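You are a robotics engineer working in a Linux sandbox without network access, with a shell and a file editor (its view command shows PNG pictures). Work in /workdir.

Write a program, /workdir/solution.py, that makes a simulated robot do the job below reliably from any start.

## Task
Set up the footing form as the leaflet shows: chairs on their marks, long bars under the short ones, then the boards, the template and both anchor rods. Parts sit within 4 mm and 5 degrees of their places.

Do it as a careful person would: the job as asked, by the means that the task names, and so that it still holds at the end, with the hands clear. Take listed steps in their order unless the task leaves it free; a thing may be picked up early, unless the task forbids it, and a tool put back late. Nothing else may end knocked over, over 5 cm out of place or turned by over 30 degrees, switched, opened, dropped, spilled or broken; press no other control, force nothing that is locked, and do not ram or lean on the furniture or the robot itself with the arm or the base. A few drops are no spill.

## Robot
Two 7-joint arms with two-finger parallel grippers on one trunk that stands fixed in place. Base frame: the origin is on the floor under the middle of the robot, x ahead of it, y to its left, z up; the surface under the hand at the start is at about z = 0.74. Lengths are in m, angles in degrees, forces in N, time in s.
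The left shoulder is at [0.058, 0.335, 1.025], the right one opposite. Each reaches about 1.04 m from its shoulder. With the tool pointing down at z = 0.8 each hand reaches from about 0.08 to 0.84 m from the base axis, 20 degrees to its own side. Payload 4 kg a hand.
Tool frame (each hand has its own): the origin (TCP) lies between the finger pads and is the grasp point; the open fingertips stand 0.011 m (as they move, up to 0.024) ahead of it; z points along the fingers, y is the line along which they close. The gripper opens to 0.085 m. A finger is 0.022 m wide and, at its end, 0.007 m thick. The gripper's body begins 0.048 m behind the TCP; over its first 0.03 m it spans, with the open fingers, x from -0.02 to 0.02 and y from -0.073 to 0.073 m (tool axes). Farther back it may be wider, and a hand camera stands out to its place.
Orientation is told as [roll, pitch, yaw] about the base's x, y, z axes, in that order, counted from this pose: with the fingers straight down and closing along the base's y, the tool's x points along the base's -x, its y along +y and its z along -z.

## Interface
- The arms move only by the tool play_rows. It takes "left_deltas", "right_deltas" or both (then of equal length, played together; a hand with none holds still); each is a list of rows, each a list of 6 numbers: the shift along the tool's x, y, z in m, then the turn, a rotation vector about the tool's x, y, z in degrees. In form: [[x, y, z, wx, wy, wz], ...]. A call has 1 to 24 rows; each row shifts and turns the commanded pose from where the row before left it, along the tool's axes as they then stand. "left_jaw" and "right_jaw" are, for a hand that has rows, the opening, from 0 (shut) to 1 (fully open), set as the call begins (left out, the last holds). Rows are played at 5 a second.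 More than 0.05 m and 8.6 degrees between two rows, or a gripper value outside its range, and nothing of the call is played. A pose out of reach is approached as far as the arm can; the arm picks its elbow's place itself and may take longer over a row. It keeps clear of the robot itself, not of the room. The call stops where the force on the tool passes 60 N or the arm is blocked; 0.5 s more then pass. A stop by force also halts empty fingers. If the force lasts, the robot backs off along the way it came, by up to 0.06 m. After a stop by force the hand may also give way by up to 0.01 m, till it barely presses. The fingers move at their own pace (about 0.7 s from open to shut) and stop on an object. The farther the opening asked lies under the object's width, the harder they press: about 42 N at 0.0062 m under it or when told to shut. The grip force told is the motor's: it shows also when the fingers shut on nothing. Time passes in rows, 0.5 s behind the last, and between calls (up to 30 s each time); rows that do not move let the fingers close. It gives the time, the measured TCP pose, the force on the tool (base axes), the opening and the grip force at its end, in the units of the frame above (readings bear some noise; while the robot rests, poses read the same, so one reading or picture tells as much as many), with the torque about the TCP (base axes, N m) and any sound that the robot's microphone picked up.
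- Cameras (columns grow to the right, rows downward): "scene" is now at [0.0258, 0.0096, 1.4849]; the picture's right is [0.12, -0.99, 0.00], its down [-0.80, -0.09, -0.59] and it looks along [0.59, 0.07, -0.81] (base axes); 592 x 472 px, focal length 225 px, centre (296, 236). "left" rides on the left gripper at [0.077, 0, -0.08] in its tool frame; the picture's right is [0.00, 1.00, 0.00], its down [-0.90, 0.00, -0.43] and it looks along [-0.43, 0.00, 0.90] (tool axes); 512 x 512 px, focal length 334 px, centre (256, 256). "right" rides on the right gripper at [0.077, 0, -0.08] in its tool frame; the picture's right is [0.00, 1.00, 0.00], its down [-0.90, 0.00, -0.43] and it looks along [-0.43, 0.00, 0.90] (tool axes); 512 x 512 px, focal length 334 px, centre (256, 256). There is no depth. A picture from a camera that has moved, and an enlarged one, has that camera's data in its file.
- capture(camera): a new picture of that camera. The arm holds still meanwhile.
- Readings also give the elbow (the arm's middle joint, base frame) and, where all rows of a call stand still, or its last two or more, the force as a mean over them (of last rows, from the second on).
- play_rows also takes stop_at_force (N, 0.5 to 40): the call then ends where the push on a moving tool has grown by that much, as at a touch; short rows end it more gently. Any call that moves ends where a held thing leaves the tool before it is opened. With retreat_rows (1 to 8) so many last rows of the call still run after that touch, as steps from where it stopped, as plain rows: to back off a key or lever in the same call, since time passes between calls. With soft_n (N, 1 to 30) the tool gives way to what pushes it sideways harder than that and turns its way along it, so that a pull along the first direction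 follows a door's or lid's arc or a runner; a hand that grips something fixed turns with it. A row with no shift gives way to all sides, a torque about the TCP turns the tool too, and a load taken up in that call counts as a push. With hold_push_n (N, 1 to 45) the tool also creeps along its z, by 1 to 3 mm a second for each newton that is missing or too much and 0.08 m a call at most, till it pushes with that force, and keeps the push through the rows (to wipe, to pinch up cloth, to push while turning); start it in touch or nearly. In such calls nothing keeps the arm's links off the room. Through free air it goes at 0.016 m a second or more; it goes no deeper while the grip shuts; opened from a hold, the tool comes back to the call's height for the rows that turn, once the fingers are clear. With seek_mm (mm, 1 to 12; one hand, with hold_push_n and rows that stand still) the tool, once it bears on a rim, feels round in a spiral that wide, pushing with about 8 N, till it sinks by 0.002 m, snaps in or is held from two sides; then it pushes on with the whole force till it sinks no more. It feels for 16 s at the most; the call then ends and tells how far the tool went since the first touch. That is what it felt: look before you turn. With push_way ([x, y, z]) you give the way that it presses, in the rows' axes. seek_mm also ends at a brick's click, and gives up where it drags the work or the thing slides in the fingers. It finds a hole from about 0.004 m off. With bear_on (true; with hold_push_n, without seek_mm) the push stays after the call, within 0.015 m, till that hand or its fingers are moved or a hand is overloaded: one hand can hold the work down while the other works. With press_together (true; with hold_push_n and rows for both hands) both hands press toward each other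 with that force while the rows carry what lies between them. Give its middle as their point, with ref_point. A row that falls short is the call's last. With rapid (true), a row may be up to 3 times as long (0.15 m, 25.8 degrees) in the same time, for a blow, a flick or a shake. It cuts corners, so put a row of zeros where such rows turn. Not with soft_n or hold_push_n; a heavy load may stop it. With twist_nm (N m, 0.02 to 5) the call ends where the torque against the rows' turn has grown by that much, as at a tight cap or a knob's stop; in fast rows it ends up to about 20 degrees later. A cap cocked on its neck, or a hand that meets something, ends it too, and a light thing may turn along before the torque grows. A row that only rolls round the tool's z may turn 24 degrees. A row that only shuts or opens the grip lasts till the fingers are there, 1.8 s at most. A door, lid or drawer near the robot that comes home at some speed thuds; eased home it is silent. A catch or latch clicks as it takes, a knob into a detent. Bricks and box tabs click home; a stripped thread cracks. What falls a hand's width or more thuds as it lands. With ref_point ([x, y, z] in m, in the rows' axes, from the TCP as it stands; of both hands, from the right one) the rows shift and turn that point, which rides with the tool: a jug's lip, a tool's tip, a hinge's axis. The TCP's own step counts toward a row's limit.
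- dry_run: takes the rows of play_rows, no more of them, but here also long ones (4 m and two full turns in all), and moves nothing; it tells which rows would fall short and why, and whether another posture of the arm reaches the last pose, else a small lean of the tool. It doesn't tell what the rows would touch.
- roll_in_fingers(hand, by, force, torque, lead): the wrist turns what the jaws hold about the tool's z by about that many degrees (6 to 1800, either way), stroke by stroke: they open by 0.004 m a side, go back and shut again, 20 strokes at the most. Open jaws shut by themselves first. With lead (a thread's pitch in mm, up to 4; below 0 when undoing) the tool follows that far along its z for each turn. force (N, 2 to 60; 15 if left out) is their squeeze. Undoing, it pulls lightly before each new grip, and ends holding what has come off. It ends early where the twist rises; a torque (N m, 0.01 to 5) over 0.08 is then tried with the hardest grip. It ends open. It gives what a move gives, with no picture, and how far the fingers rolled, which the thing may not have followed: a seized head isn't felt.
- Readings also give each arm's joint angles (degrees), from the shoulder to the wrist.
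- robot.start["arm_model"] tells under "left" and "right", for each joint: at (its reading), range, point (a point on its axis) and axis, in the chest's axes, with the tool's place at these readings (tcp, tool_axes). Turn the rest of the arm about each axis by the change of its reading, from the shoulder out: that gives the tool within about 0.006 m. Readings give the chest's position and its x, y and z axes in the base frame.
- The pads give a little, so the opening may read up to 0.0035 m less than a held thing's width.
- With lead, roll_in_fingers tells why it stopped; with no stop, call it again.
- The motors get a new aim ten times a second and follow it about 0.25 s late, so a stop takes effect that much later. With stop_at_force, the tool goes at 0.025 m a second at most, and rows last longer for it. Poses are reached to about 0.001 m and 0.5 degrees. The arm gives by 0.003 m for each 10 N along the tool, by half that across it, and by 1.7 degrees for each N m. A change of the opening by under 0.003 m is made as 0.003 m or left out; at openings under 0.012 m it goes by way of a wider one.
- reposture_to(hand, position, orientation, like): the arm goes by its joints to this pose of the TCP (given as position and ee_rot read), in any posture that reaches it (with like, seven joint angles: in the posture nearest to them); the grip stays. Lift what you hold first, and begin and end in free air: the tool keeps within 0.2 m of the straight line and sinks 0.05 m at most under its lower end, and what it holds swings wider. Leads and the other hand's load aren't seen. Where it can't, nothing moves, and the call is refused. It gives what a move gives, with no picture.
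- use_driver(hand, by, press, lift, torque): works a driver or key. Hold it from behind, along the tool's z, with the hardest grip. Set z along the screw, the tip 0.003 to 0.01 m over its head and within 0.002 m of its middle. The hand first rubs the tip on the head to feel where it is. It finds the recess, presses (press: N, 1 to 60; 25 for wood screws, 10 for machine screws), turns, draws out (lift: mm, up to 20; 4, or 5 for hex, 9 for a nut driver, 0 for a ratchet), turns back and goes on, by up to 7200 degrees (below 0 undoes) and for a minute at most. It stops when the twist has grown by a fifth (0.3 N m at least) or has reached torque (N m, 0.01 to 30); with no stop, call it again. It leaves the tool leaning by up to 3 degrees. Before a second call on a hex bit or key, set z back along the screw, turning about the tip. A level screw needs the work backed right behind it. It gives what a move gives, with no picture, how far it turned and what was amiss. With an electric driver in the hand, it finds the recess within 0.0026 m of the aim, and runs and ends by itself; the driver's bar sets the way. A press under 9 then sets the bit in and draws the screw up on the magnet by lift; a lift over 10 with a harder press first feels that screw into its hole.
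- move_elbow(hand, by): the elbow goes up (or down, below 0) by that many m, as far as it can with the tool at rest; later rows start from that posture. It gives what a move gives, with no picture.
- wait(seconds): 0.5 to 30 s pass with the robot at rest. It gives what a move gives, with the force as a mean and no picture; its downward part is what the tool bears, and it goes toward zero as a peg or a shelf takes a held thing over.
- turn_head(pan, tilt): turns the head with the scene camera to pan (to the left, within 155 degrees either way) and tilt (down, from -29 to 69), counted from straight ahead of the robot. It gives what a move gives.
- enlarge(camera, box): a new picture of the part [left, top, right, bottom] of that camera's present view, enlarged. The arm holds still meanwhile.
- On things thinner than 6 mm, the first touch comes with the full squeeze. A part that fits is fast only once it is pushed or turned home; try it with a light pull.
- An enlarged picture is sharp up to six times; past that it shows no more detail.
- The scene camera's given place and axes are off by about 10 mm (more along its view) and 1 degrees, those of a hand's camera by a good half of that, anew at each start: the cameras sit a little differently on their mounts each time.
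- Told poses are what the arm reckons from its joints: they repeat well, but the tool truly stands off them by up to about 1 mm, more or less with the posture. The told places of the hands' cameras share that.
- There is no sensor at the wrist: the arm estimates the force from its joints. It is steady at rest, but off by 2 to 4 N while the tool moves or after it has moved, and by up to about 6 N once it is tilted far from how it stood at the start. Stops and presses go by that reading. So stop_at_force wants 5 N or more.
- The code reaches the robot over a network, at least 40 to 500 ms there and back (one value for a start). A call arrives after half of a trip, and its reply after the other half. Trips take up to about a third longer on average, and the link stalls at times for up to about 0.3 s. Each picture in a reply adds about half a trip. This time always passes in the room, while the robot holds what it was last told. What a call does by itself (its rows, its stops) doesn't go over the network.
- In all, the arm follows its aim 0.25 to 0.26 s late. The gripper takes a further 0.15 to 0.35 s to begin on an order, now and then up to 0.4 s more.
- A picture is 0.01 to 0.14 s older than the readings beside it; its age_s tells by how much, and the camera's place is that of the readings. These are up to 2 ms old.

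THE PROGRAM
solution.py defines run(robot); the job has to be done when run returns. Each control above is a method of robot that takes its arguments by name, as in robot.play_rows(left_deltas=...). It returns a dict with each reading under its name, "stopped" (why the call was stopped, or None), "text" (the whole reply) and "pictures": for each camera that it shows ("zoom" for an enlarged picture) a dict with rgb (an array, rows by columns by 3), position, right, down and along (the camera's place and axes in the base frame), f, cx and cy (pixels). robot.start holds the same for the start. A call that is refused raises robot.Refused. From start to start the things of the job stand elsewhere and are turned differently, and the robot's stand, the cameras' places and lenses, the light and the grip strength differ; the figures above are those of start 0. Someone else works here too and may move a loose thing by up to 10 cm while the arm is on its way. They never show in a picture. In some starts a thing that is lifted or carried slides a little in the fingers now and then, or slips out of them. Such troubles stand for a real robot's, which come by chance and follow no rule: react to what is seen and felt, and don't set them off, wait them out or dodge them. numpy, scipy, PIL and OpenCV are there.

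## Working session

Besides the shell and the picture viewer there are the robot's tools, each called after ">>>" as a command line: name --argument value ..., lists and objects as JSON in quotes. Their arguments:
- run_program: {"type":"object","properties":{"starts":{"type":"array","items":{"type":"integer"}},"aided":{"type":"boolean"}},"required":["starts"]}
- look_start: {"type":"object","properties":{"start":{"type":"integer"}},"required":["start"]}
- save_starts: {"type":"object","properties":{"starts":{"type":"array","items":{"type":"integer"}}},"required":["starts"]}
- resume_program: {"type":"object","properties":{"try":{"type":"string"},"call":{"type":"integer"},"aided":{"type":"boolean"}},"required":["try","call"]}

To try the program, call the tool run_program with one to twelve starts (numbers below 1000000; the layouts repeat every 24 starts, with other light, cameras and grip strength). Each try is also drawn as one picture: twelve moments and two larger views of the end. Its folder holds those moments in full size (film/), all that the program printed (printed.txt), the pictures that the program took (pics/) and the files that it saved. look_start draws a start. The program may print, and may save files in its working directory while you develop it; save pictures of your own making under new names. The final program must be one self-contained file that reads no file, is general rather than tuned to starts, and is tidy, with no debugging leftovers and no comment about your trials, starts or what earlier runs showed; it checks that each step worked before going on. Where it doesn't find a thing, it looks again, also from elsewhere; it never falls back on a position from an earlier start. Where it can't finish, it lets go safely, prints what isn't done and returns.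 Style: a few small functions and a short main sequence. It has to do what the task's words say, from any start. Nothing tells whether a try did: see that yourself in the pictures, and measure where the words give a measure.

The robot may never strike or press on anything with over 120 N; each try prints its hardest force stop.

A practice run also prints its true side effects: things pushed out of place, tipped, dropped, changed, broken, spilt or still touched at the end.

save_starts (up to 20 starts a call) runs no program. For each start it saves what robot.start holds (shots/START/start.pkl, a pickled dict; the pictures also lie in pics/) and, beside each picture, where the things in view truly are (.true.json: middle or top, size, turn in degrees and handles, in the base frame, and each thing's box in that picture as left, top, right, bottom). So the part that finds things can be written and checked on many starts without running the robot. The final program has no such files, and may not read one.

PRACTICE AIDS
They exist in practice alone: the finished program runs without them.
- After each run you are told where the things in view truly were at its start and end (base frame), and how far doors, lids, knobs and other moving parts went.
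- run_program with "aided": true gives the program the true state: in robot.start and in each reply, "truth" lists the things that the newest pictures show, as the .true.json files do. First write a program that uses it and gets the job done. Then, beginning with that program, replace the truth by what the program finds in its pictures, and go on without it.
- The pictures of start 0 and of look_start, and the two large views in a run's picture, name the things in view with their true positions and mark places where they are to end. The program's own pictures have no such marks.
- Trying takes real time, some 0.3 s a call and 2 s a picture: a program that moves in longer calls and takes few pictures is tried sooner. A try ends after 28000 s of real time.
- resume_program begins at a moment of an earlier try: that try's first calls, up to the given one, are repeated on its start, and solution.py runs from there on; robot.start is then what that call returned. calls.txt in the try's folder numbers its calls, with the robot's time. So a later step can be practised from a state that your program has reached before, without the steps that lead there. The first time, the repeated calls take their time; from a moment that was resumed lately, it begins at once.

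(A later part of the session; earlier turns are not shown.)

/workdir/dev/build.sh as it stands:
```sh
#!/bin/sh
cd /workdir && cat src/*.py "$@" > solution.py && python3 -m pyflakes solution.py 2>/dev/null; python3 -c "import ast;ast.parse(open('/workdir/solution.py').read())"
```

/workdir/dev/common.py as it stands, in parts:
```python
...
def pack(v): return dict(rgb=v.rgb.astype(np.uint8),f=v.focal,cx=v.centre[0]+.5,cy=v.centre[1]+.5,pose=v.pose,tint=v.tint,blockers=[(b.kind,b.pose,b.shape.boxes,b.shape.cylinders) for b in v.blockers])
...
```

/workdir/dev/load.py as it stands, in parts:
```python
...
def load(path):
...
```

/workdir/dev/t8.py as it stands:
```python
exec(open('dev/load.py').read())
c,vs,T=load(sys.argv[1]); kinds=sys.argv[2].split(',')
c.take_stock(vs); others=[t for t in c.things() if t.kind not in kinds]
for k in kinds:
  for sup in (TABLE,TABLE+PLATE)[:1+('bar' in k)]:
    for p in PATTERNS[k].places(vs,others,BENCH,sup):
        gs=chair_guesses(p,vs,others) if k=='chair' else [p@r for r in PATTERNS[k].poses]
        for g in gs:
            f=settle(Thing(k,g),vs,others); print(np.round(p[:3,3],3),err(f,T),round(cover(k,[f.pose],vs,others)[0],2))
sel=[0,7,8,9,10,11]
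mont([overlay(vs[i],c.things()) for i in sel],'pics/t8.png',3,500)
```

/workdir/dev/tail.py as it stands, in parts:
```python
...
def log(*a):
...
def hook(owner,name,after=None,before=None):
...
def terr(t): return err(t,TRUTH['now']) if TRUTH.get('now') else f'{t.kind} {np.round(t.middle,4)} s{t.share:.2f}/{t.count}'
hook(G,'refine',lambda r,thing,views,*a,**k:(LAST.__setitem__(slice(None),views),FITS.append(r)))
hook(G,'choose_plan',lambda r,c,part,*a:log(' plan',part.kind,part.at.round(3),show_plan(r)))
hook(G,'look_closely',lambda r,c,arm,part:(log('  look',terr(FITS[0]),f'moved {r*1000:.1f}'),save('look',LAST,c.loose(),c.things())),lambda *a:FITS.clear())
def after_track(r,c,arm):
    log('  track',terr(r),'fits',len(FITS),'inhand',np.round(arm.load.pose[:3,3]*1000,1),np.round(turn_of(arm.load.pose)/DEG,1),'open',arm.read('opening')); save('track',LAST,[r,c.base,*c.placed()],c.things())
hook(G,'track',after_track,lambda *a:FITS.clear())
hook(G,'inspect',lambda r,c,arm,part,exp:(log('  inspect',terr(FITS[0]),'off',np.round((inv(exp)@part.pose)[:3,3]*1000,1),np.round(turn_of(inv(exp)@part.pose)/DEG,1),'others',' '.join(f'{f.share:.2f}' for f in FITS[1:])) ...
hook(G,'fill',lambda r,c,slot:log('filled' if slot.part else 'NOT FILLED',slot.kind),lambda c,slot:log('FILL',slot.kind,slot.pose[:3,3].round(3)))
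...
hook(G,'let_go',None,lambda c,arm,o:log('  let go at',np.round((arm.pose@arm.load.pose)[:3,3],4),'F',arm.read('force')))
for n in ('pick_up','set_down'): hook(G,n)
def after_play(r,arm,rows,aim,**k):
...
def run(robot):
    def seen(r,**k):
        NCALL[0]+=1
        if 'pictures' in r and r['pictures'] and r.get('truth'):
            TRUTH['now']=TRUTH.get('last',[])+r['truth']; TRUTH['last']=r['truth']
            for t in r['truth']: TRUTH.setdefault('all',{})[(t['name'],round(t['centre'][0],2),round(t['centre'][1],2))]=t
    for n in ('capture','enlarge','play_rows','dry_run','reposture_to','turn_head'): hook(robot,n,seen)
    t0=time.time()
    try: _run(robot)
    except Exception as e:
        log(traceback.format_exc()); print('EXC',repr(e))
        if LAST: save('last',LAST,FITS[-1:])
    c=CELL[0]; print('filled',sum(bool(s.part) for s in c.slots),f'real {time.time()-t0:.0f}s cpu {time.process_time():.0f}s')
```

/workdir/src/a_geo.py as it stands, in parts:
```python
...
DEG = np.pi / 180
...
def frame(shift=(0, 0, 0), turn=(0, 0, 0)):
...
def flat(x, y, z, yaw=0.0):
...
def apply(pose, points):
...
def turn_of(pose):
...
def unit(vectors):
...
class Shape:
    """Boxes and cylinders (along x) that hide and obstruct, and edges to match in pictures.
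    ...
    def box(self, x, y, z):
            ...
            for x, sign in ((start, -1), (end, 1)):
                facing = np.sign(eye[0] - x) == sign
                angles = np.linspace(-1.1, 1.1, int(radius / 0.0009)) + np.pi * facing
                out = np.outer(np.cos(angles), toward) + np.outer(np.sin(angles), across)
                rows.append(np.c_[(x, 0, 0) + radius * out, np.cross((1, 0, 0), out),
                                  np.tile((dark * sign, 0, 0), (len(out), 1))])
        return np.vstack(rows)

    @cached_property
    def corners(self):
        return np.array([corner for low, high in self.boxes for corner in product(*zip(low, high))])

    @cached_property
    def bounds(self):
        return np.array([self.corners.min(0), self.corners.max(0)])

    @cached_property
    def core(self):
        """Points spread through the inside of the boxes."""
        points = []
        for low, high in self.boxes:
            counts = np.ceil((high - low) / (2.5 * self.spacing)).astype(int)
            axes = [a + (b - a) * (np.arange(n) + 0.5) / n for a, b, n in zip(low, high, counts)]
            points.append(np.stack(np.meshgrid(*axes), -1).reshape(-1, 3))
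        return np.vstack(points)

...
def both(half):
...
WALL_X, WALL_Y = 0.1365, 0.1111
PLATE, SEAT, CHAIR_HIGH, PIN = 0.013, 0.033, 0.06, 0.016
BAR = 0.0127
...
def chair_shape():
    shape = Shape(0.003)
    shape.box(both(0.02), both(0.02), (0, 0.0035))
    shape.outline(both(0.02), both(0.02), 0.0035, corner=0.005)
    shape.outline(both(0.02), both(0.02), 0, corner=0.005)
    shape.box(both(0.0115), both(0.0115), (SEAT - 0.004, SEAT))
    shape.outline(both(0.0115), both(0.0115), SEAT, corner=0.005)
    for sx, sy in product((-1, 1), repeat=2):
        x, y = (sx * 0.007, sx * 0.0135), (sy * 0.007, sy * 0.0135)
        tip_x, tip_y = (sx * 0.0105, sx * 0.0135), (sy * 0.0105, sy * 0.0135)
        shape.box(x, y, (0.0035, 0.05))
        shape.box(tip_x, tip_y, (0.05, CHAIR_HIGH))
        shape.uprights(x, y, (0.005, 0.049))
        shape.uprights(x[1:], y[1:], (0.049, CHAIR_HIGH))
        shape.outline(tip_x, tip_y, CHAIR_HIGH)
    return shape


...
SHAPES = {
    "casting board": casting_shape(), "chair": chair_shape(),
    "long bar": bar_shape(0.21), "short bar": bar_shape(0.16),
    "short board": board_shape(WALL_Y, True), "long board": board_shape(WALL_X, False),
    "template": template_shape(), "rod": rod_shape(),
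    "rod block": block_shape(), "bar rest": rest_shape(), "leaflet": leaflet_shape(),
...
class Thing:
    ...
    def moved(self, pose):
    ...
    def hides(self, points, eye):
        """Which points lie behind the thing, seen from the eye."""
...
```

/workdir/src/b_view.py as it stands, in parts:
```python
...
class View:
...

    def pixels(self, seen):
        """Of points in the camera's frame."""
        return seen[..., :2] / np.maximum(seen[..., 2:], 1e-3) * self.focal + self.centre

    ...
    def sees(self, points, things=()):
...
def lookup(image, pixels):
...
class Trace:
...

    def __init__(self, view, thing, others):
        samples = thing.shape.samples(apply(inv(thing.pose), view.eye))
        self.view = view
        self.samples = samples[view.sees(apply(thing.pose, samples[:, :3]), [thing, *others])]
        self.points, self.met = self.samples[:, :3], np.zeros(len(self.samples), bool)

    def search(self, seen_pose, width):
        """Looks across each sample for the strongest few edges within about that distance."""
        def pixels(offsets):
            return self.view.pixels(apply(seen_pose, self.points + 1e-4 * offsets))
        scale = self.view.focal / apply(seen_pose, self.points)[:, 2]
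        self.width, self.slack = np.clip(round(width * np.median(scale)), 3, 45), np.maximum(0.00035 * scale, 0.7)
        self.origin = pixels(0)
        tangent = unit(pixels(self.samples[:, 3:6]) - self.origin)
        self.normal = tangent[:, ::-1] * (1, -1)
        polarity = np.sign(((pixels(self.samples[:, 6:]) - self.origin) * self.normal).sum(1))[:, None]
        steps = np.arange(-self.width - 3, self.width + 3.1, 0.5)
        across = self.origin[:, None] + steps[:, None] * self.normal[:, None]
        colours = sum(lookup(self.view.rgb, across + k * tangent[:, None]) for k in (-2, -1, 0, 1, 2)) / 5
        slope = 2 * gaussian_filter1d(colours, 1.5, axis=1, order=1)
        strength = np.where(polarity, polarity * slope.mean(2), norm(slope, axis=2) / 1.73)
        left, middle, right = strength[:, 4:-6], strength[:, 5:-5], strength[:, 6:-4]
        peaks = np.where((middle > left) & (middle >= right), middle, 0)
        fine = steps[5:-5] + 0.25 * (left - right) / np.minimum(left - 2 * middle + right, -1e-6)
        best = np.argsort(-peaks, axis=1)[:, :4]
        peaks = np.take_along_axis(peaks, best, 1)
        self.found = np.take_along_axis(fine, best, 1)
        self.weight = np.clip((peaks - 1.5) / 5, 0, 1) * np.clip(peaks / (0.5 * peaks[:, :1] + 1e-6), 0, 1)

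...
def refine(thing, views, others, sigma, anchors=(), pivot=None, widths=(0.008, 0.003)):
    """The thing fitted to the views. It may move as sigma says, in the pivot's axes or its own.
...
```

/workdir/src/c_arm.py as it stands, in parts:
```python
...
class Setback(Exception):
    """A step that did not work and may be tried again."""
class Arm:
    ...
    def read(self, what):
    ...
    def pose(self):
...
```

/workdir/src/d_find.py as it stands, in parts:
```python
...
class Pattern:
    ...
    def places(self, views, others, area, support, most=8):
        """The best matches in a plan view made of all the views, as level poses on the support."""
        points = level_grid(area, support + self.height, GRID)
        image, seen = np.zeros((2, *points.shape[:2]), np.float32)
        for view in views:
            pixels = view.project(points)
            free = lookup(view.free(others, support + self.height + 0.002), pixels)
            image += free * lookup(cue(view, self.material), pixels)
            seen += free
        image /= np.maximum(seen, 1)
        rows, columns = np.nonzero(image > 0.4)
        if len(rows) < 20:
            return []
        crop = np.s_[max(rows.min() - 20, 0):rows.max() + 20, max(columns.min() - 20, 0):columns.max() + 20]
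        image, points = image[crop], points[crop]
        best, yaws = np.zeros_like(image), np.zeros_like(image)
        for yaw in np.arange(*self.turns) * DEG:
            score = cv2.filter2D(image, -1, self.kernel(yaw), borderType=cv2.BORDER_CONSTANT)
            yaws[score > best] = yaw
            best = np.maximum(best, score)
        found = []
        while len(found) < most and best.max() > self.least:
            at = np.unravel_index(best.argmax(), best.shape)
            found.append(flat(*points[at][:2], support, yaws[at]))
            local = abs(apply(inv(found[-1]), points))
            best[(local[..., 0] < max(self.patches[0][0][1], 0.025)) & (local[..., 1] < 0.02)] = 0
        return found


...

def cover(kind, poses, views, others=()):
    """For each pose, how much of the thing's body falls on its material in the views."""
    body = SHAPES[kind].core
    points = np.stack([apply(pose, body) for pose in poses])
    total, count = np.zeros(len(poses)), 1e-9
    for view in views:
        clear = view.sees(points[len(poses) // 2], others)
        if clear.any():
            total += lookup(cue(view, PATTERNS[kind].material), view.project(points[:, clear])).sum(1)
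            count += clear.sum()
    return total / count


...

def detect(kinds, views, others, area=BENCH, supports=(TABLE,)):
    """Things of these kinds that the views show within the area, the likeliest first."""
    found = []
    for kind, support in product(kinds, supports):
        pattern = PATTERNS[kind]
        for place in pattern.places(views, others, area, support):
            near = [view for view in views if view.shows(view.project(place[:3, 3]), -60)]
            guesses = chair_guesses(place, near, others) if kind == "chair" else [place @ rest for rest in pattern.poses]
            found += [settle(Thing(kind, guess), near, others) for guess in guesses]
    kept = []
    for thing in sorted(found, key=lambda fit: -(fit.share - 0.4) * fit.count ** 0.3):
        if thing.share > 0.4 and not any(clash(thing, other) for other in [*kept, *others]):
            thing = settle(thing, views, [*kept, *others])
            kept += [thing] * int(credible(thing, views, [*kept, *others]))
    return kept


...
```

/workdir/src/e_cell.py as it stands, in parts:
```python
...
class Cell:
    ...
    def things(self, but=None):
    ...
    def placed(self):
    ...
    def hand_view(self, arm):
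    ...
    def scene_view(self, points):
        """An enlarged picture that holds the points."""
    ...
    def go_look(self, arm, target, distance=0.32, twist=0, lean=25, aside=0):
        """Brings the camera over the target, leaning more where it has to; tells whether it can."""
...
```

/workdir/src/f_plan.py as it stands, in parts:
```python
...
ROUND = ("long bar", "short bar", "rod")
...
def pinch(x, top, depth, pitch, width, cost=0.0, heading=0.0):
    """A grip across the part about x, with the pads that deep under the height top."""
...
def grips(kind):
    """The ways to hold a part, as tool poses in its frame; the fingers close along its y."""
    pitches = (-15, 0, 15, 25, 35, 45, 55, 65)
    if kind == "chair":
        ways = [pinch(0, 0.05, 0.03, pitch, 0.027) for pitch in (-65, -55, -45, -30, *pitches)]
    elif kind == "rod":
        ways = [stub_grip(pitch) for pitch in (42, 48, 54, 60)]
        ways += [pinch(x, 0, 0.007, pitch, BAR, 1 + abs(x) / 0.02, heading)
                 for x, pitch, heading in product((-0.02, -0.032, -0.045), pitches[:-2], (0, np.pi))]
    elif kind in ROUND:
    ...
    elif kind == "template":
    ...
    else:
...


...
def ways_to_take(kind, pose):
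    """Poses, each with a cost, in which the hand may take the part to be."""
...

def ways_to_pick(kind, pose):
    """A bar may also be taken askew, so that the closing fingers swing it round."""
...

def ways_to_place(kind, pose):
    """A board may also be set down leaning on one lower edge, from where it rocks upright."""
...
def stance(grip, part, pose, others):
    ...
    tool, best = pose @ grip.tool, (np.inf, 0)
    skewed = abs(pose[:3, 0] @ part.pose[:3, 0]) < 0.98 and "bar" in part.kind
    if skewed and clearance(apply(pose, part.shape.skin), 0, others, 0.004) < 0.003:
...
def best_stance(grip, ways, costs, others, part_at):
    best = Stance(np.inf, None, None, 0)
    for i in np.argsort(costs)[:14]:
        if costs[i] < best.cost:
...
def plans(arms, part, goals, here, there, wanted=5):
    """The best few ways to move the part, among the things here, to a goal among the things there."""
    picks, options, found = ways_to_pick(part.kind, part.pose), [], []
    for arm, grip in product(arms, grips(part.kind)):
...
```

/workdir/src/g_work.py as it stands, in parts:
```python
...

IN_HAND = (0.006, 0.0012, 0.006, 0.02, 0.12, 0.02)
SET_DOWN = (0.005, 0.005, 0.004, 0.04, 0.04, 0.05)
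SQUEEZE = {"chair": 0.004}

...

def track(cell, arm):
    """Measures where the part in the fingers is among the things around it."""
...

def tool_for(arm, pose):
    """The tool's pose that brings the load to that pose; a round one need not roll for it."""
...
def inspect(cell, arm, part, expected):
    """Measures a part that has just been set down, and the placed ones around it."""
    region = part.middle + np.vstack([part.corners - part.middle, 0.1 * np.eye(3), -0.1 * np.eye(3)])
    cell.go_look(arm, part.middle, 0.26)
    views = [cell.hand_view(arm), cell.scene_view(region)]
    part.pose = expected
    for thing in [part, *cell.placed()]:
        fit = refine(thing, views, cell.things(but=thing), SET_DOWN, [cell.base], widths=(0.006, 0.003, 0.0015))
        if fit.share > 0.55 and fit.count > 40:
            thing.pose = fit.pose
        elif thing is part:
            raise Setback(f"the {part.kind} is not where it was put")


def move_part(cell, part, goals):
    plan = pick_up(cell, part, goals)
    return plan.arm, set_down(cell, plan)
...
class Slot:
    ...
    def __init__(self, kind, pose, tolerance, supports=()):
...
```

View /workdir/pics/v.png

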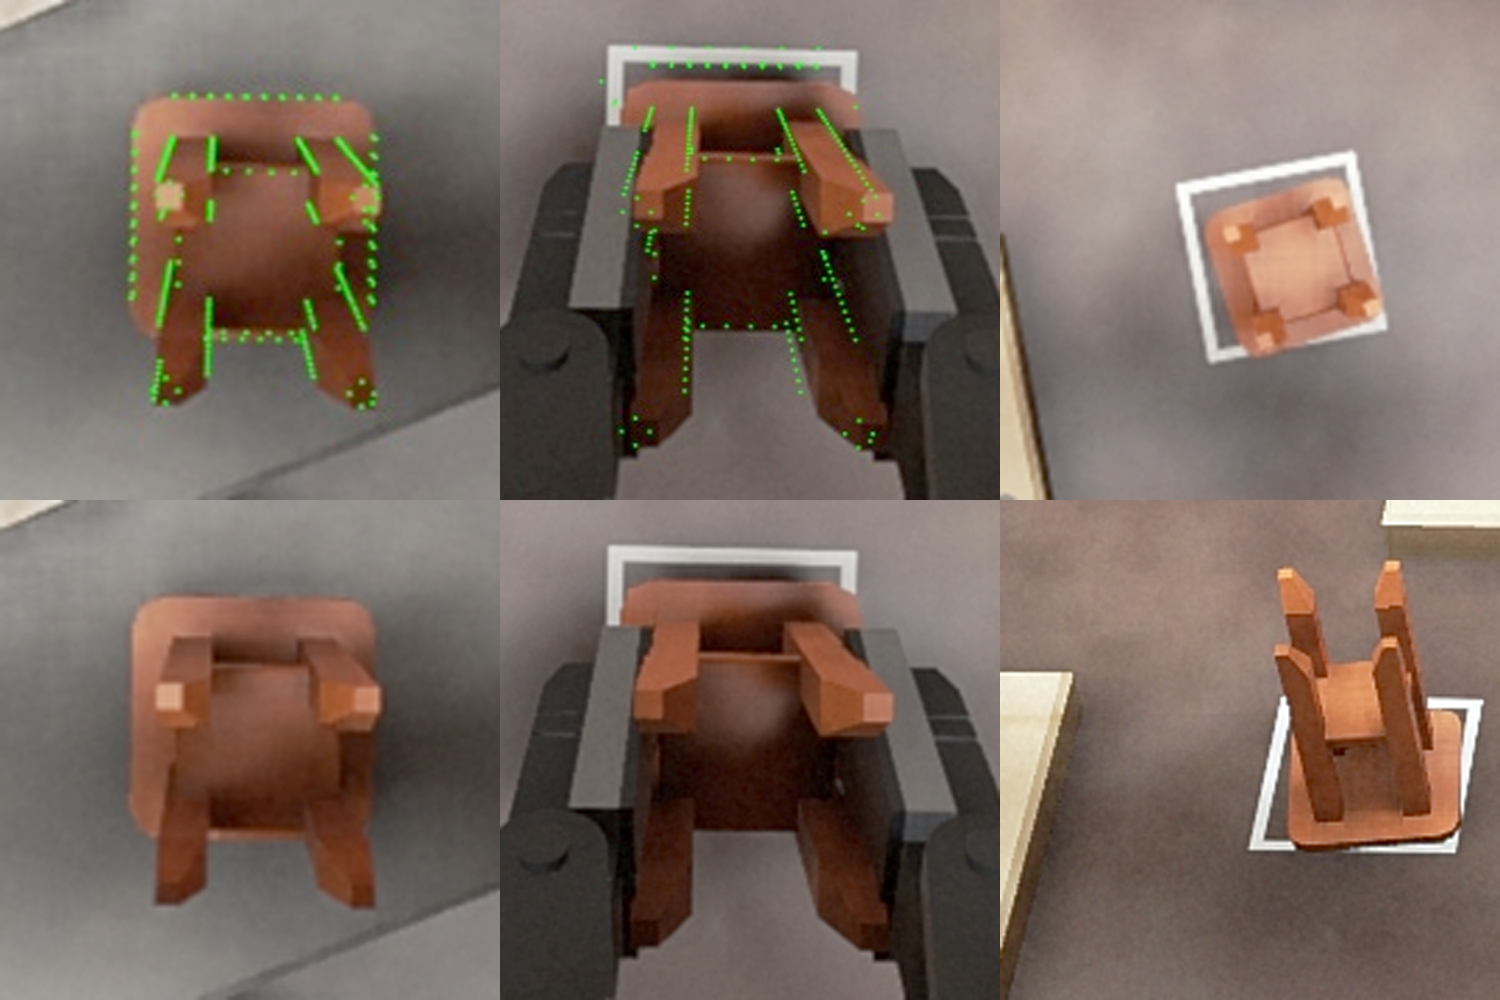

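```bash
cd /workdir && df -h . | tail -1 && python3 - <<'EOF'
p='/workdir/src/a_geo.py'; s=open(p).read()
s=s.replace("PLATE, SEAT, CHAIR_HIGH, PIN = 0.013,","PLATE, SEAT, CHAIR_HIGH, PIN = 0.012,")
s=s.replace("    shape = Shape(0.003)\n    shape.box(both(0.02), both(0.02), (0, 0.0035))","    shape = Shape(0.002)\n    shape.box(both(0.02), both(0.02), (0, 0.0035))")
s=s.replace("counts = np.ceil((high - low) / (2.5 * self.spacing)).astype(int)","counts = np.ceil((high - low) / max(2.5 * self.spacing, 0.0075)).astype(int)")
open(p,'w').write(s)
p='/workdir/src/b_view.py'; s=open(p).read()
s=s.replace('''    def pixels(self, seen):''','''    @cached_property
    def redness(self):
        """A picture in which the chairs are bright, whatever light falls on them."""
        return (300 * (self.rgb[..., 0] - self.rgb[..., 1]) / (self.rgb.sum(2) + 25))[..., None].repeat(3, 2)

    def pixels(self, seen):''')
a=s.index('    def __init__(self, view, thing, others):'); b=s.index('    def search(')
s=s[:a]+'''    def __init__(self, view, thing, others):
        eye = apply(inv(thing.pose), view.eye)
        samples = thing.shape.samples(eye)
        rays = samples[:, :3] - eye
        across = np.cross(unit(rays), samples[:, 3:6])
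        apart = norm(across, axis=1) * thing.shape.spacing * view.focal / norm(rays, axis=1)
        keep = np.diff(np.cumsum(np.minimum(apart / 2, 1)) // 1, prepend=0) > 0
        self.view, self.image = view, view.rgb
        if thing.kind == "chair":
            beyond = [apply(thing.pose, eye + 2 * (rays + side * unit(across))) for side in both(0.001)]
            left, right = (thing.hides(points, view.eye) for points in beyond)
            samples[:, 6:], keep, self.image = unit(across) * (right - 0.5)[:, None], keep & (left != right), view.redness
        self.samples = samples[keep][view.sees(apply(thing.pose, samples[keep, :3]), [thing, *others])]
        self.points, self.met = self.samples[:, :3], np.zeros(len(self.samples), bool)

'''+s[b:]
s=s.replace("lookup(self.view.rgb, across","lookup(self.image, across")
open(p,'w').write(s)
p='/workdir/src/g_work.py'; s=open(p).read()
s=s.replace('''IN_HAND = (0.006, 0.0012, 0.006, 0.02, 0.12, 0.02)
SET_DOWN = (0.005, 0.005, 0.004, 0.04, 0.04, 0.05)
''','''FIRM_IN_HAND = (0.0005, 0.0005, 0.0005, 0.005, 0.005, 0.005)
SLID_IN_HAND = (0.006, 0.001, 0.006, 0.015, 0.1, 0.015)
SLIDES = [frame((x, 0, z), (0, turn, 0)) for x, z, turn
          in sorted(product((0, -0.012, 0.012), (0, 0.01), (0, -0.2, 0.2)), key=np.count_nonzero)]
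SEATED = (0.002, 0.002, 0.0002, 0.002, 0.002, 0.03)
UNSEATED = (0.005, 0.005, 0.004, 0.04, 0.04, 0.06)
SHIFTS = [frame((x, y, 0)) for x, y in ((0, 0), (0.01, 0), (-0.01, 0), (0, 0.01), (0, -0.01))]
''')
a=s.index('def track('); b=s.index('def tool_for(')
s=s[:a]+'''def views_of(cell, arm, part):
    around = part.middle + 0.08 * np.vstack([np.eye(3), -np.eye(3)])
    return [cell.hand_view(arm), cell.scene_view(np.vstack([part.corners, around]))]


def remeasure(part, views, others, anchors, pivot, tight, wide, jumps):
    """The part fitted close to where it is thought to be, unless a place further off fits clearly better."""
    best = near = refine(part, views, others, tight, anchors, pivot, (0.003, 0.0015))
    for jump in jumps:
        if best.share > 0.8:
            break
        guess = part.moved(pivot @ jump @ inv(pivot) @ part.pose)
        fit = refine(guess, views, others, wide, anchors, pivot, (0.008, 0.004, 0.0015))
        if fit.share > max(best.share, near.share + 0.07):
            best = fit
    return best


def track(cell, arm):
    """Measures where the part in the fingers is among the things around it."""
    part = arm.load.moved(arm.pose @ arm.load.pose)
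    anchors = [thing for thing in [cell.base, *cell.placed()] if apart(part, thing) < 0.12]
    part = remeasure(part, views_of(cell, arm, part), cell.things(), anchors, arm.pose @ frame((0, 0, 0.015)),
                     FIRM_IN_HAND, SLID_IN_HAND, SLIDES)
    if part.share < 0.5:
        raise Setback(f"the {part.kind} does not show in the fingers")
    arm.load.pose = inv(arm.pose) @ part.pose
    return part


'''+s[b:]
a=s.index('    region = part.middle + np.vstack'); b=s.index('def move_part(')
s=s[:a]+'''    cell.go_look(arm, part.middle, 0.26)
    part.pose = expected
    views = views_of(cell, arm, part)
    for thing in [part, *cell.placed()]:
        fit = remeasure(thing, views, cell.things(but=thing), [cell.base], frame(thing.middle), SEATED, UNSEATED,
                        SHIFTS if thing is part else SHIFTS[:1])
        if fit.share > 0.55 and fit.count > 40:
            thing.pose = fit.pose
        elif thing is part:
            raise Setback(f"the {part.kind} is not where it was put")


'''+s[b:]
open(p,'w').write(s)

p='/workdir/dev/tail.py'; s=open(p).read()
s=s.replace("hook(G,'choose_plan'","""REM=[]
def after_rem(r,part,views,others,anchors,pivot,*a):
    REM.append(r)
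    if len(REM)==1 and PICS:
        d=[pack(v) for v in views]
        for x in d: x['rgb']=cv2.imencode('.png',x['rgb'])[1]
        pk=lambda L:[(t.kind,t.pose) for t in L]
        pickle.dump((d,pk([part]),pk(others),pk(anchors),pivot,TRUTH.get('now')),open(f'm{NPIC[0]+1:03d}.pkl','wb'))
hook(G,'remeasure',after_rem)
def clear(*a): FITS.clear(); REM.clear()
hook(G,'choose_plan'""")
s=s.replace("lambda *a:FITS.clear()","clear").replace("log('  inspect',terr(FITS[0])","log('  inspect',terr(REM[0])").replace("for f in FITS[1:])","for f in REM[1:])")
s=s.replace("np.round(arm.load.pose[:3,3]*1000,1),np.round(turn_of(arm.load.pose)/DEG,1)","np.round((arm.load.pose@inv(HELD[0])@frame((0,0,.015)))[:3,3]*1000-(0,0,15),1),np.round(turn_of(arm.load.pose@inv(HELD[0]))/DEG,1)")
s=s.replace("for n in ('pick_up','set_down'): hook(G,n)","HELD=[0]\nhook(G,'set_down'); hook(G,'pick_up',lambda r,*a:HELD.__setitem__(0,r.arm.load.pose))")
s=s.replace("log(traceback.format_exc())","log(repr(e) if isinstance(e,Setback) else traceback.format_exc())")
open(p,'w').write(s)
EOF
python3 dev/t7.py runs/010_start24; python3 dev/t8.py runs/010_start24 "long bar,short bar" | sort -k1,3 | head -20
```

```text
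/dev/vda        252G  1.8G   80G   3% /
runs/010_start24 14s
  ? long board [-1.1 -0.1  0.1] dy-0.4 s0.74/953
   STAGE rod [0.83 0.03 0.76] 77 l 12.7 g[-37.  20.] [c2.4 lean34 tw-73 L0.698 o25] [c7.5 lean34 tw-15 L0.696 o31] 3.7s
   rod r 5.2 g[41. 11.] [c3.7 lean35 tw136 L0.667 o31] [c1.1 lean48 tw-95 L0.643 o31] h0.084 1.1s
  plan 12s
[ 0.386 -0.646  0.74 ] long bar [-198.6 -438.2  -12.6] dy-88.8 s0.16/158 0.63
[ 0.386 -0.67   0.74 ] short bar [-332.7 -315.8    0.4] dy-14.9 s0.27/114 0.79
[ 0.54  -0.134  0.74 ] short bar [-47.6  41.3  -3. ] dy0.6 s0.44/224 0.87
[ 0.54 -0.22  0.74] short bar [-45.8 -43.2  -4.5] dy0.6 s0.51/271 0.84
[ 0.562 -0.134  0.752] short bar [-19.7  41.3  -2.5] dy0.5 s0.82/241 1.0
[ 0.562 -0.218  0.752] short bar [-23.4 -41.8   3.1] dy0.6 s0.84/282 1.0
[ 0.566 -0.176  0.752] long bar [-25.7  41.4   0. ] dy0.4 s0.66/375 0.77
[ 0.576 -0.176  0.74 ] long bar [-18.6  41.2  -5.9] dy0.4 s0.54/343 0.73
[ 0.586 -0.134  0.752] long bar [-0.5 -0.4  1.2] dy0.6 s0.92/309 0.99
[ 0.586 -0.176  0.752] short bar [-0.2 -0.3  1.7] dy0.4 s0.95/303 0.99
[ 0.586 -0.216  0.752] long bar [ 0.5 -0.2  1.5] dy0.4 s0.96/385 0.99
[ 0.594 -0.134  0.74 ] long bar [ 5.3 -0.4 -4. ] dy0.5 s0.67/300 0.97
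[ 0.594 -0.22   0.74 ] long bar [ 6.1 -1.1 -4.8] dy0.5 s0.81/389 0.98
[ 0.608 -0.176  0.74 ] short bar [ 5.8 -0.8 -4.3] dy0.5 s0.84/287 0.97
[ 0.62  -0.134  0.74 ] short bar [30.7 41.8 -3.1] dy0.5 s0.63/258 0.97
[ 0.62  -0.218  0.74 ] short bar [ 27.7 -42.8  -5.2] dy0.6 s0.83/282 0.99
[ 0.65  -0.134  0.752] short bar [62.4 42.  -2.5] dy0.5 s0.58/248 0.81
[ 0.652 -0.216  0.752] short bar [ 62.1 -42.4  -3.1] dy0.6 s0.71/323 0.79
[ 0.668 -0.066  0.752] long bar [78.5 68.1  2.7] dy-3.3 s0.40/291 0.75
[ 0.712 -0.356  0.752] short bar [-0.9  2.2  3.8] dy1.0 s0.81/304 0.84
```

```bash
cd /workdir && python3 - <<'EOF'
p='/workdir/src/d_find.py'; s=open(p).read()
s=s.replace("local[..., 0] < max(self.patches[0][0][1], 0.025)","local[..., 0] < max(1.8 * self.patches[0][0][1], 0.025)")
s=s.replace('''def cover(kind, poses, views, others=()):
    """For each pose, how much of the thing's body falls on its material in the views."""
    body = SHAPES[kind].core
''','''def cover(kind, poses, views, others, body=None):
    """For each pose, how much of the thing's body falls on its material in the views."""
    body = SHAPES[kind].core if body is None else body
''')
s=s.replace('''def detect(kinds''','''def merit(thing, views, others):
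    """Ranks rival fits. A bar that goes on beyond one of its ends is another bar."""
    beyond = np.outer(thing.shape.bounds[1, 0] + np.array([0.008, 0.016, 0.024]), (1, 0, 0))
    overhang = max(cover(thing.kind, [thing.pose], views, others, sign * beyond)[0] for sign in (-1, 1))
    return (thing.share - 0.4 - 0.25 * overhang * ("bar" in thing.kind)) * thing.count ** 0.3


def detect(kinds''')
s=s.replace("key=lambda fit: -(fit.share - 0.4) * fit.count ** 0.3)","key=lambda fit: -merit(fit, views, others))")
open(p,'w').write(s)
p='/workdir/src/f_plan.py'; s=open(p).read()
a=s.index('def ways_to_pick('); b=s.index('def ways_to_place(')
s=s[:a]+'''def ways_to_pick(part):
    """A round part may also be taken askew, so that the closing fingers swing it round."""
    ways, middle = ways_to_take(part.kind, part.pose), frame(part.middle)
    skews = (-60, -45, -30, -15, 15, 30, 45, 60) if part.kind in ROUND and part.pose[2, 0] < 0.7 else ()
    return ways + [(middle @ flat(0, 0, 0, skew * DEG) @ inv(middle) @ pose, cost + 8 + abs(skew) / 5)
                   for pose, cost in ways if cost < 1 for skew in skews]


'''+s[b:]
s=s.replace("ways_to_pick(part.kind, part.pose)","ways_to_pick(part)")
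s=s.replace('''< 0.98 and "bar" in part.kind''','''< 0.98 and part.kind in ROUND''')
s=s.replace('''        ways += [pinch(x, 0, 0.007, pitch, BAR, 1 + abs(x) / 0.02, heading)
                 for x, pitch, heading in product((-0.02, -0.032, -0.045), pitches[:-2], (0, np.pi))]''','''        ways += [pinch(x, 0, depth, pitch, BAR, cost + abs(x) / 0.02, heading) for x, (depth, cost), pitch, heading
                 in product((-0.02, -0.032, -0.045), ((0.008, 1), (0.0046, 2)), pitches[:-2], (0, np.pi))]''')
s=s.replace("for i in np.argsort(costs)[:14]:","for i in np.argsort(costs)[:24]:")
open(p,'w').write(s)
EOF
python3 dev/t7.py runs/010_start24 runs/009_start38; dev/build.sh dev/common.py dev/tail.py
```

```text
runs/010_start24 16s
  ? long board [-1.1 -0.1  0.1] dy-0.4 s0.74/953
   STAGE rod [0.83 0.03 0.76] 77 l 13.5 g[-38.  22.] [c3.6 lean43 tw-77 L0.690 o25] [c6.0 lean42 tw-18 L0.666 o31] 6.2s
   rod r 5.2 g[41. 11.] [c3.7 lean35 tw136 L0.667 o31] [c1.1 lean48 tw-95 L0.643 o31] h0.084 2.1s
  plan 18s
runs/009_start38 15s
   STAGE rod [ 0.9  -0.33  0.76] 77 NONE 6.5s
   short board r 27.4 g[-31.  86.] [c0.4 lean45 tw-49 L0.654 o31] [c25.6 lean46 tw88 L0.727 o37] h0.016 0.3s
   rod r 8.3 g[42.  9.] [c6.8 lean42 tw-109 L0.655 o21] [c1.4 lean42 tw102 L0.670 o31] h0.084 3.3s
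   STAGE rod [ 0.9  -0.33  0.76] 84 NONE 10.5s
   rod None h0.084 11.0s
  plan 30s
```

>>> run_program --starts '[24,30]' --aided true

```text
start 24: the program ran to its end; ended at 640 s after 489 calls; force stops 0; side effects: none; picture: runs/011_start24/film.png
truly, at the start (base frame, m): casting board middle [0.63, 0.11, 0.753], turned -92.0 degrees; bar chair middle [0.474, -0.285, 0.77], turned -23.0 degrees; bar chair middle [0.594, -0.378, 0.77], turned -84.0 degrees; bar chair middle [0.646, -0.458, 0.77], turned 108.0 degrees; bar chair middle [0.852, -0.188, 0.77], turned 54.0 degrees; long rebar middle [0.585, -0.132, 0.759], turned 0.0 degrees; long rebar middle [0.585, -0.216, 0.759], turned 0.0 degrees; short rebar middle [0.585, -0.174, 0.759], turned 0.0 degrees; short rebar middle [0.718, -0.359, 0.746], turned 105.0 degrees; short form board middle [0.654, 0.333, 0.792], turned -1.0 degrees; short form board middle [0.64, 0.384, 0.792], turned -1.0 degrees; long form board middle [0.645, 0.429, 0.784], turned 3.0 degrees; long form board middle [0.627, 0.475, 0.784], turned 0.0 degrees; anchor template middle [0.65, 0.59, 0.749], turned 156.0 degrees; anchor rod middle [0.83, 0.051, 0.753], turned 9.0 degrees; anchor rod middle [0.801, -0.406, 0.753], turned -20.0 degrees
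truly, at the end (base frame, m): casting board middle [0.63, 0.11, 0.753], turned -92.0 degrees; bar chair middle [0.677, 0.18, 0.782], turned -2.0 degrees; bar chair middle [0.67, 0.032, 0.782], turned -94.0 degrees; bar chair middle [0.581, 0.186, 0.782], turned 179.0 degrees; bar chair middle [0.578, 0.038, 0.782], turned -2.0 degrees; long rebar middle [0.585, -0.133, 0.759], turned 0.0 degrees; long rebar middle [0.579, 0.114, 0.788], turned 88.0 degrees; short rebar middle [0.627, 0.183, 0.795], turned -4.0 degrees; short form board middle [0.654, 0.333, 0.792], turned -1.0 degrees; short form board middle [0.64, 0.384, 0.792], turned -1.0 degrees; long form board middle [0.645, 0.429, 0.784], turned 3.0 degrees; long form board middle [0.627, 0.475, 0.784], turned 0.0 degrees; anchor template middle [0.65, 0.59, 0.749], turned 156.0 degrees; anchor rod middle [0.83, 0.051, 0.753], turned 9.0 degrees; bar rest middle [0.585, -0.196, 0.751], turned -90.0 degrees; footing leaflet middle [1.013, 0.144, 0.873], turned -99.0 degrees
EXC Setback('the short bar is not where it was put')
filled 4 real 673s cpu 92s

start 30: the program ran to its end; ended at 931 s after 552 calls; force stops 0; side effects: none; picture: runs/011_start30/film.png
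truly, at the start (base frame, m): casting board middle [0.624, 0.113, 0.753], turned -88.0 degrees; bar chair middle [0.55, -0.387, 0.77], turned 159.0 degrees; bar chair middle [0.465, -0.252, 0.77], turned -169.0 degrees; bar chair middle [0.927, -0.235, 0.77], turned -91.0 degrees; bar chair middle [0.65, -0.356, 0.77], turned 48.0 degrees; long rebar middle [0.607, -0.152, 0.759], turned -9.0 degrees; long rebar middle [0.709, -0.446, 0.746], turned -163.0 degrees; short rebar middle [0.601, -0.193, 0.759], turned -9.0 degrees; short rebar middle [0.588, -0.276, 0.759], turned -9.0 degrees; short form board middle [0.64, 0.33, 0.792], turned 0.0 degrees; short form board middle [0.606, 0.377, 0.792], turned 1.0 degrees; long form board middle [0.627, 0.437, 0.784], turned -1.0 degrees; long form board middle [0.64, 0.48, 0.784], turned 0.0 degrees; anchor template middle [0.781, 0.607, 0.749], turned 32.0 degrees; anchor rod middle [0.819, -0.212, 0.753], turned -179.0 degrees; anchor rod middle [0.705, -0.274, 0.753], turned 165.0 degrees
truly, at the end (base frame, m): casting board middle [0.624, 0.113, 0.753], turned -88.0 degrees; bar chair middle [0.576, 0.035, 0.782], turned -178.0 degrees; bar chair middle [0.678, 0.04, 0.782], turned -88.0 degrees; bar chair middle [0.571, 0.186, 0.782], turned -88.0 degrees; bar chair middle [0.674, 0.192, 0.782], turned 91.0 degrees; long rebar middle [0.574, 0.112, 0.788], turned 92.0 degrees; long rebar middle [0.709, -0.446, 0.746], turned -163.0 degrees; short rebar middle [0.601, -0.194, 0.759], turned -9.0 degrees; short rebar middle [0.623, 0.038, 0.796], turned 2.0 degrees; short form board middle [0.64, 0.33, 0.792], turned 0.0 degrees; short form board middle [0.606, 0.377, 0.792], turned 1.0 degrees; long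 form board middle [0.627, 0.437, 0.784], turned -1.0 degrees; long form board middle [0.64, 0.48, 0.784], turned 0.0 degrees; anchor template middle [0.781, 0.607, 0.749], turned 32.0 degrees; anchor rod middle [0.819, -0.212, 0.753], turned -179.0 degrees; anchor rod middle [0.705, -0.274, 0.753], turned 165.0 degrees
EXC Setback('the short bar is not where it was')
filled 4 real 1006s cpu 170s
```

```bash
cd /workdir
grep -v "pic " runs/011_start24/log.txt | cut -c1-200 | sed -n '1,16p;44,75p'
```

```text
[134s c80] stock 15 ['casting board', 'leaflet', 'rod block', 'bar rest'] 0.85 0.76 0.72 0.82 0.96 0.93 0.93 0.91 0.92 0.97 0.96 0.94 0.94 0.87 0.82
[134s c80] FILL chair [0.681 0.184 0.752]
[134s c81]  plan chair [ 0.476 -0.285  0.74 ] l 0.1 g[-4. 46.] [c0.0 lean25 tw40 L0.641 o45] [c0.0 lean25 tw15 L0.513 o45]
[158s c85]   look chair [-1.1 -0.1  1.1] dy-0.4 s0.93/128 moved 3.2
[158s c86]  plan chair [ 0.473 -0.285  0.74 ] l 0.1 g[-4. 46.] [c0.0 lean25 tw40 L0.639 o45] [c0.0 lean25 tw15 L0.513 o45]
[174s c98]   track chair [-0.3  1.  -1.3] dy-0.6 s0.89/164 fits 1 inhand [-0.6 -0.   1.2] [-0.2  0.4  0.1] open 0.0269
[176s c101]   track chair [-0.9  0.5 -2. ] dy-0.6 s0.83/162 fits 1 inhand [-0.9 -0.1  1.6] [-0.1  0.4  0.2] open 0.0269
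[178s c103]   let go at [0.6821 0.1849 0.7517] F [-1.5 -0.4 -2.4]
[186s c111]   inspect chair [-1.8  0.1 -0.1] dy0.5 s0.88/228 off [ 0.3  0.2 -0.1] [-0.   0.1  1. ] others 
[186s c111] filled chair
[186s c111] FILL chair [0.678 0.034 0.752]
[186s c112]  plan chair [ 0.595 -0.377  0.74 ] r 0.0 g[-2. 46.] [c0.0 lean15 tw12 L0.461 o45] [c0.0 lean15 tw-36 L0.656 o45]
[197s c119]   look chair [2.1 0.7 1.2] dy-0.1 s0.92/135 moved 1.2
[197s c120]  plan chair [ 0.596 -0.377  0.74 ] r 0.0 g[-2. 46.] [c0.0 lean15 tw13 L0.462 o45] [c0.0 lean15 tw-36 L0.656 o45]
[212s c132]   track chair [ 1.6  1.  -0.8] dy0.7 s0.87/223 fits 1 inhand [0.2 0.5 0.6] [ 0.1  0.2 -0. ] open 0.0269
[214s c135]   track chair [ 2.   0.9 -0.9] dy0.6 s0.93/208 fits 1 inhand [0.1 0.7 0.7] [0.2 0.2 0.1] open 0.0269
[302s c220]   look chair [1.1 0.6 2.1] dy0.3 s0.94/109 moved 2.1
[302s c221]  plan chair [ 0.853 -0.187  0.74 ] r 1.0 g[-4. 46.] [c0.7 lean35 tw54 L0.689 o45] [c0.1 lean35 tw-50 L0.506 o45]
[318s c232]   track chair [ 0.2 -0.4  1.2] dy0.7 s0.81/65 fits 1 inhand [ 0.1 -0.2 -1.1] [ 0.  -0.1 -0. ] open 0.0269
[321s c235]   track chair [ 0.9 -0.5  0.6] dy0.8 s0.82/65 fits 1 inhand [ 0.2 -0.3 -1.3] [ 0.   0.1 -0.1] open 0.0269
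[322s c238]   track chair [ 0.7 -0.7  0.7] dy0.9 s0.82/65 fits 1 inhand [ 0.1 -0.2 -1.5] [ 0.1  0.3 -0.1] open 0.0269
[323s c241]   track chair [0.3 0.4 1.3] dy1.0 s0.83/67 fits 1 inhand [ 0.1 -0.3 -1.4] [ 0.2  0.3 -0.2] open 0.0269
[325s c244]   track chair [0.2 0.4 1.2] dy1.0 s0.82/67 fits 1 inhand [ 0.1 -0.2 -1.4] [ 0.2  0.3 -0.2] open 0.0269
[328s c246]   let go at [0.5774 0.0378 0.7531] F [0.8 0.5 3.2]
[336s c254]   inspect chair [ 0.6 -0.6  0.1] dy1.2 s0.93/294 off [1.1 0.1 0.1] [0.  0.  0.6] others 0.86 0.88 0.69
[336s c254] filled chair
[336s c254] FILL long bar [0.68  0.109 0.791]
[336s c255]    dry run refuses left
[336s c256]  plan long bar [ 0.584 -0.216  0.756] r 1.0 g[-4. 17.] [c0.1 lean17 tw-17 L0.450 o31] [c0.9 lean18 tw55 L0.671 o31]
[344s c260]   look long bar [ 2.  -1.8 -1.6] dy0.4 s0.94/118 moved 3.7
[344s c261]  plan long bar [ 0.587 -0.218  0.757] r 0.7 g[-7. 17.] [c0.1 lean34 tw-18 L0.368 o31] [c0.2 lean35 tw64 L0.663 o31]
[361s c273]   track long bar [ 0.5  1.  -0.5] dy0.4 s0.84/164 fits 2 inhand [-1.2 -2.2  0. ] [ 0.3  2.4 -0.2] open 0.0124
[363s c276]   track long bar [-0.4  0.6 -0.3] dy1.1 s0.82/159 fits 1 inhand [-0.7 -1.  -1.8] [ 0.2  2.7 -0.1] open 0.0124
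[368s c278]   let go at [0.6773 0.1089 0.7906] F [ 3.   1.4 -1.1]
[376s c285]   inspect long bar [ 0.2  0.4 -0.8] dy0.5 s0.93/203 off [-0.6  0.  -4.2] [-0.  -0.2 -0.5] others 0.89 0.82 0.84 0.80
[376s c285] NOT FILLED long bar
[376s c285] FILL long bar [0.68  0.109 0.791]
[376s c286]  plan long bar [0.677 0.108 0.787] r 0.7 g[-7. 17.] [c0.2 lean35 tw63 L0.661 o31] [c0.2 lean35 tw64 L0.662 o31]
[383s c290]   look long bar [ 1.   2.2 -5.1] dy0.6 s0.95/86 moved 4.7
[383s c291]  plan long bar [0.678 0.11  0.783] r 0.7 g[-7. 17.] [c0.2 lean34 tw63 L0.665 o31] [c0.2 lean35 tw64 L0.662 o31]
[395s c302]   track long bar [-1.4  0.1  0.5] dy0.7 s0.63/155 fits 19 inhand [ 1.8 -0.8 -6.6] [ 0.1  0.5 -0.1] open 0.0124
[400s c305]   track long bar [0.1 0.3 0.4] dy0.8 s0.71/153 fits 19 inhand [ 1.  -0.2 -6.1] [ 0.1  0.6 -0.1] open 0.0124
[408s c307]   let go at [0.6767 0.1083 0.7907] F [ 1.  -0.4  0.4]
[417s c314]   inspect long bar [-0.3 -0.1 -0.6] dy0.9 s0.92/218 off [ 0.5  0.  -4. ] [ 0.  -0.2  0.1] others 0.86 0.87 0.81 0.82
[417s c314] NOT FILLED long bar
[417s c314] FILL long bar [0.68  0.109 0.791]
[417s c315]  plan long bar [0.677 0.109 0.787] r 0.7 g[-7. 17.] [c0.2 lean35 tw64 L0.662 o31] [c0.2 lean35 tw64 L0.661 o31]
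[423s c319]   look long bar [ 1.1  2.5 -4.9] dy0.9 s0.93/89 moved 5.2
```

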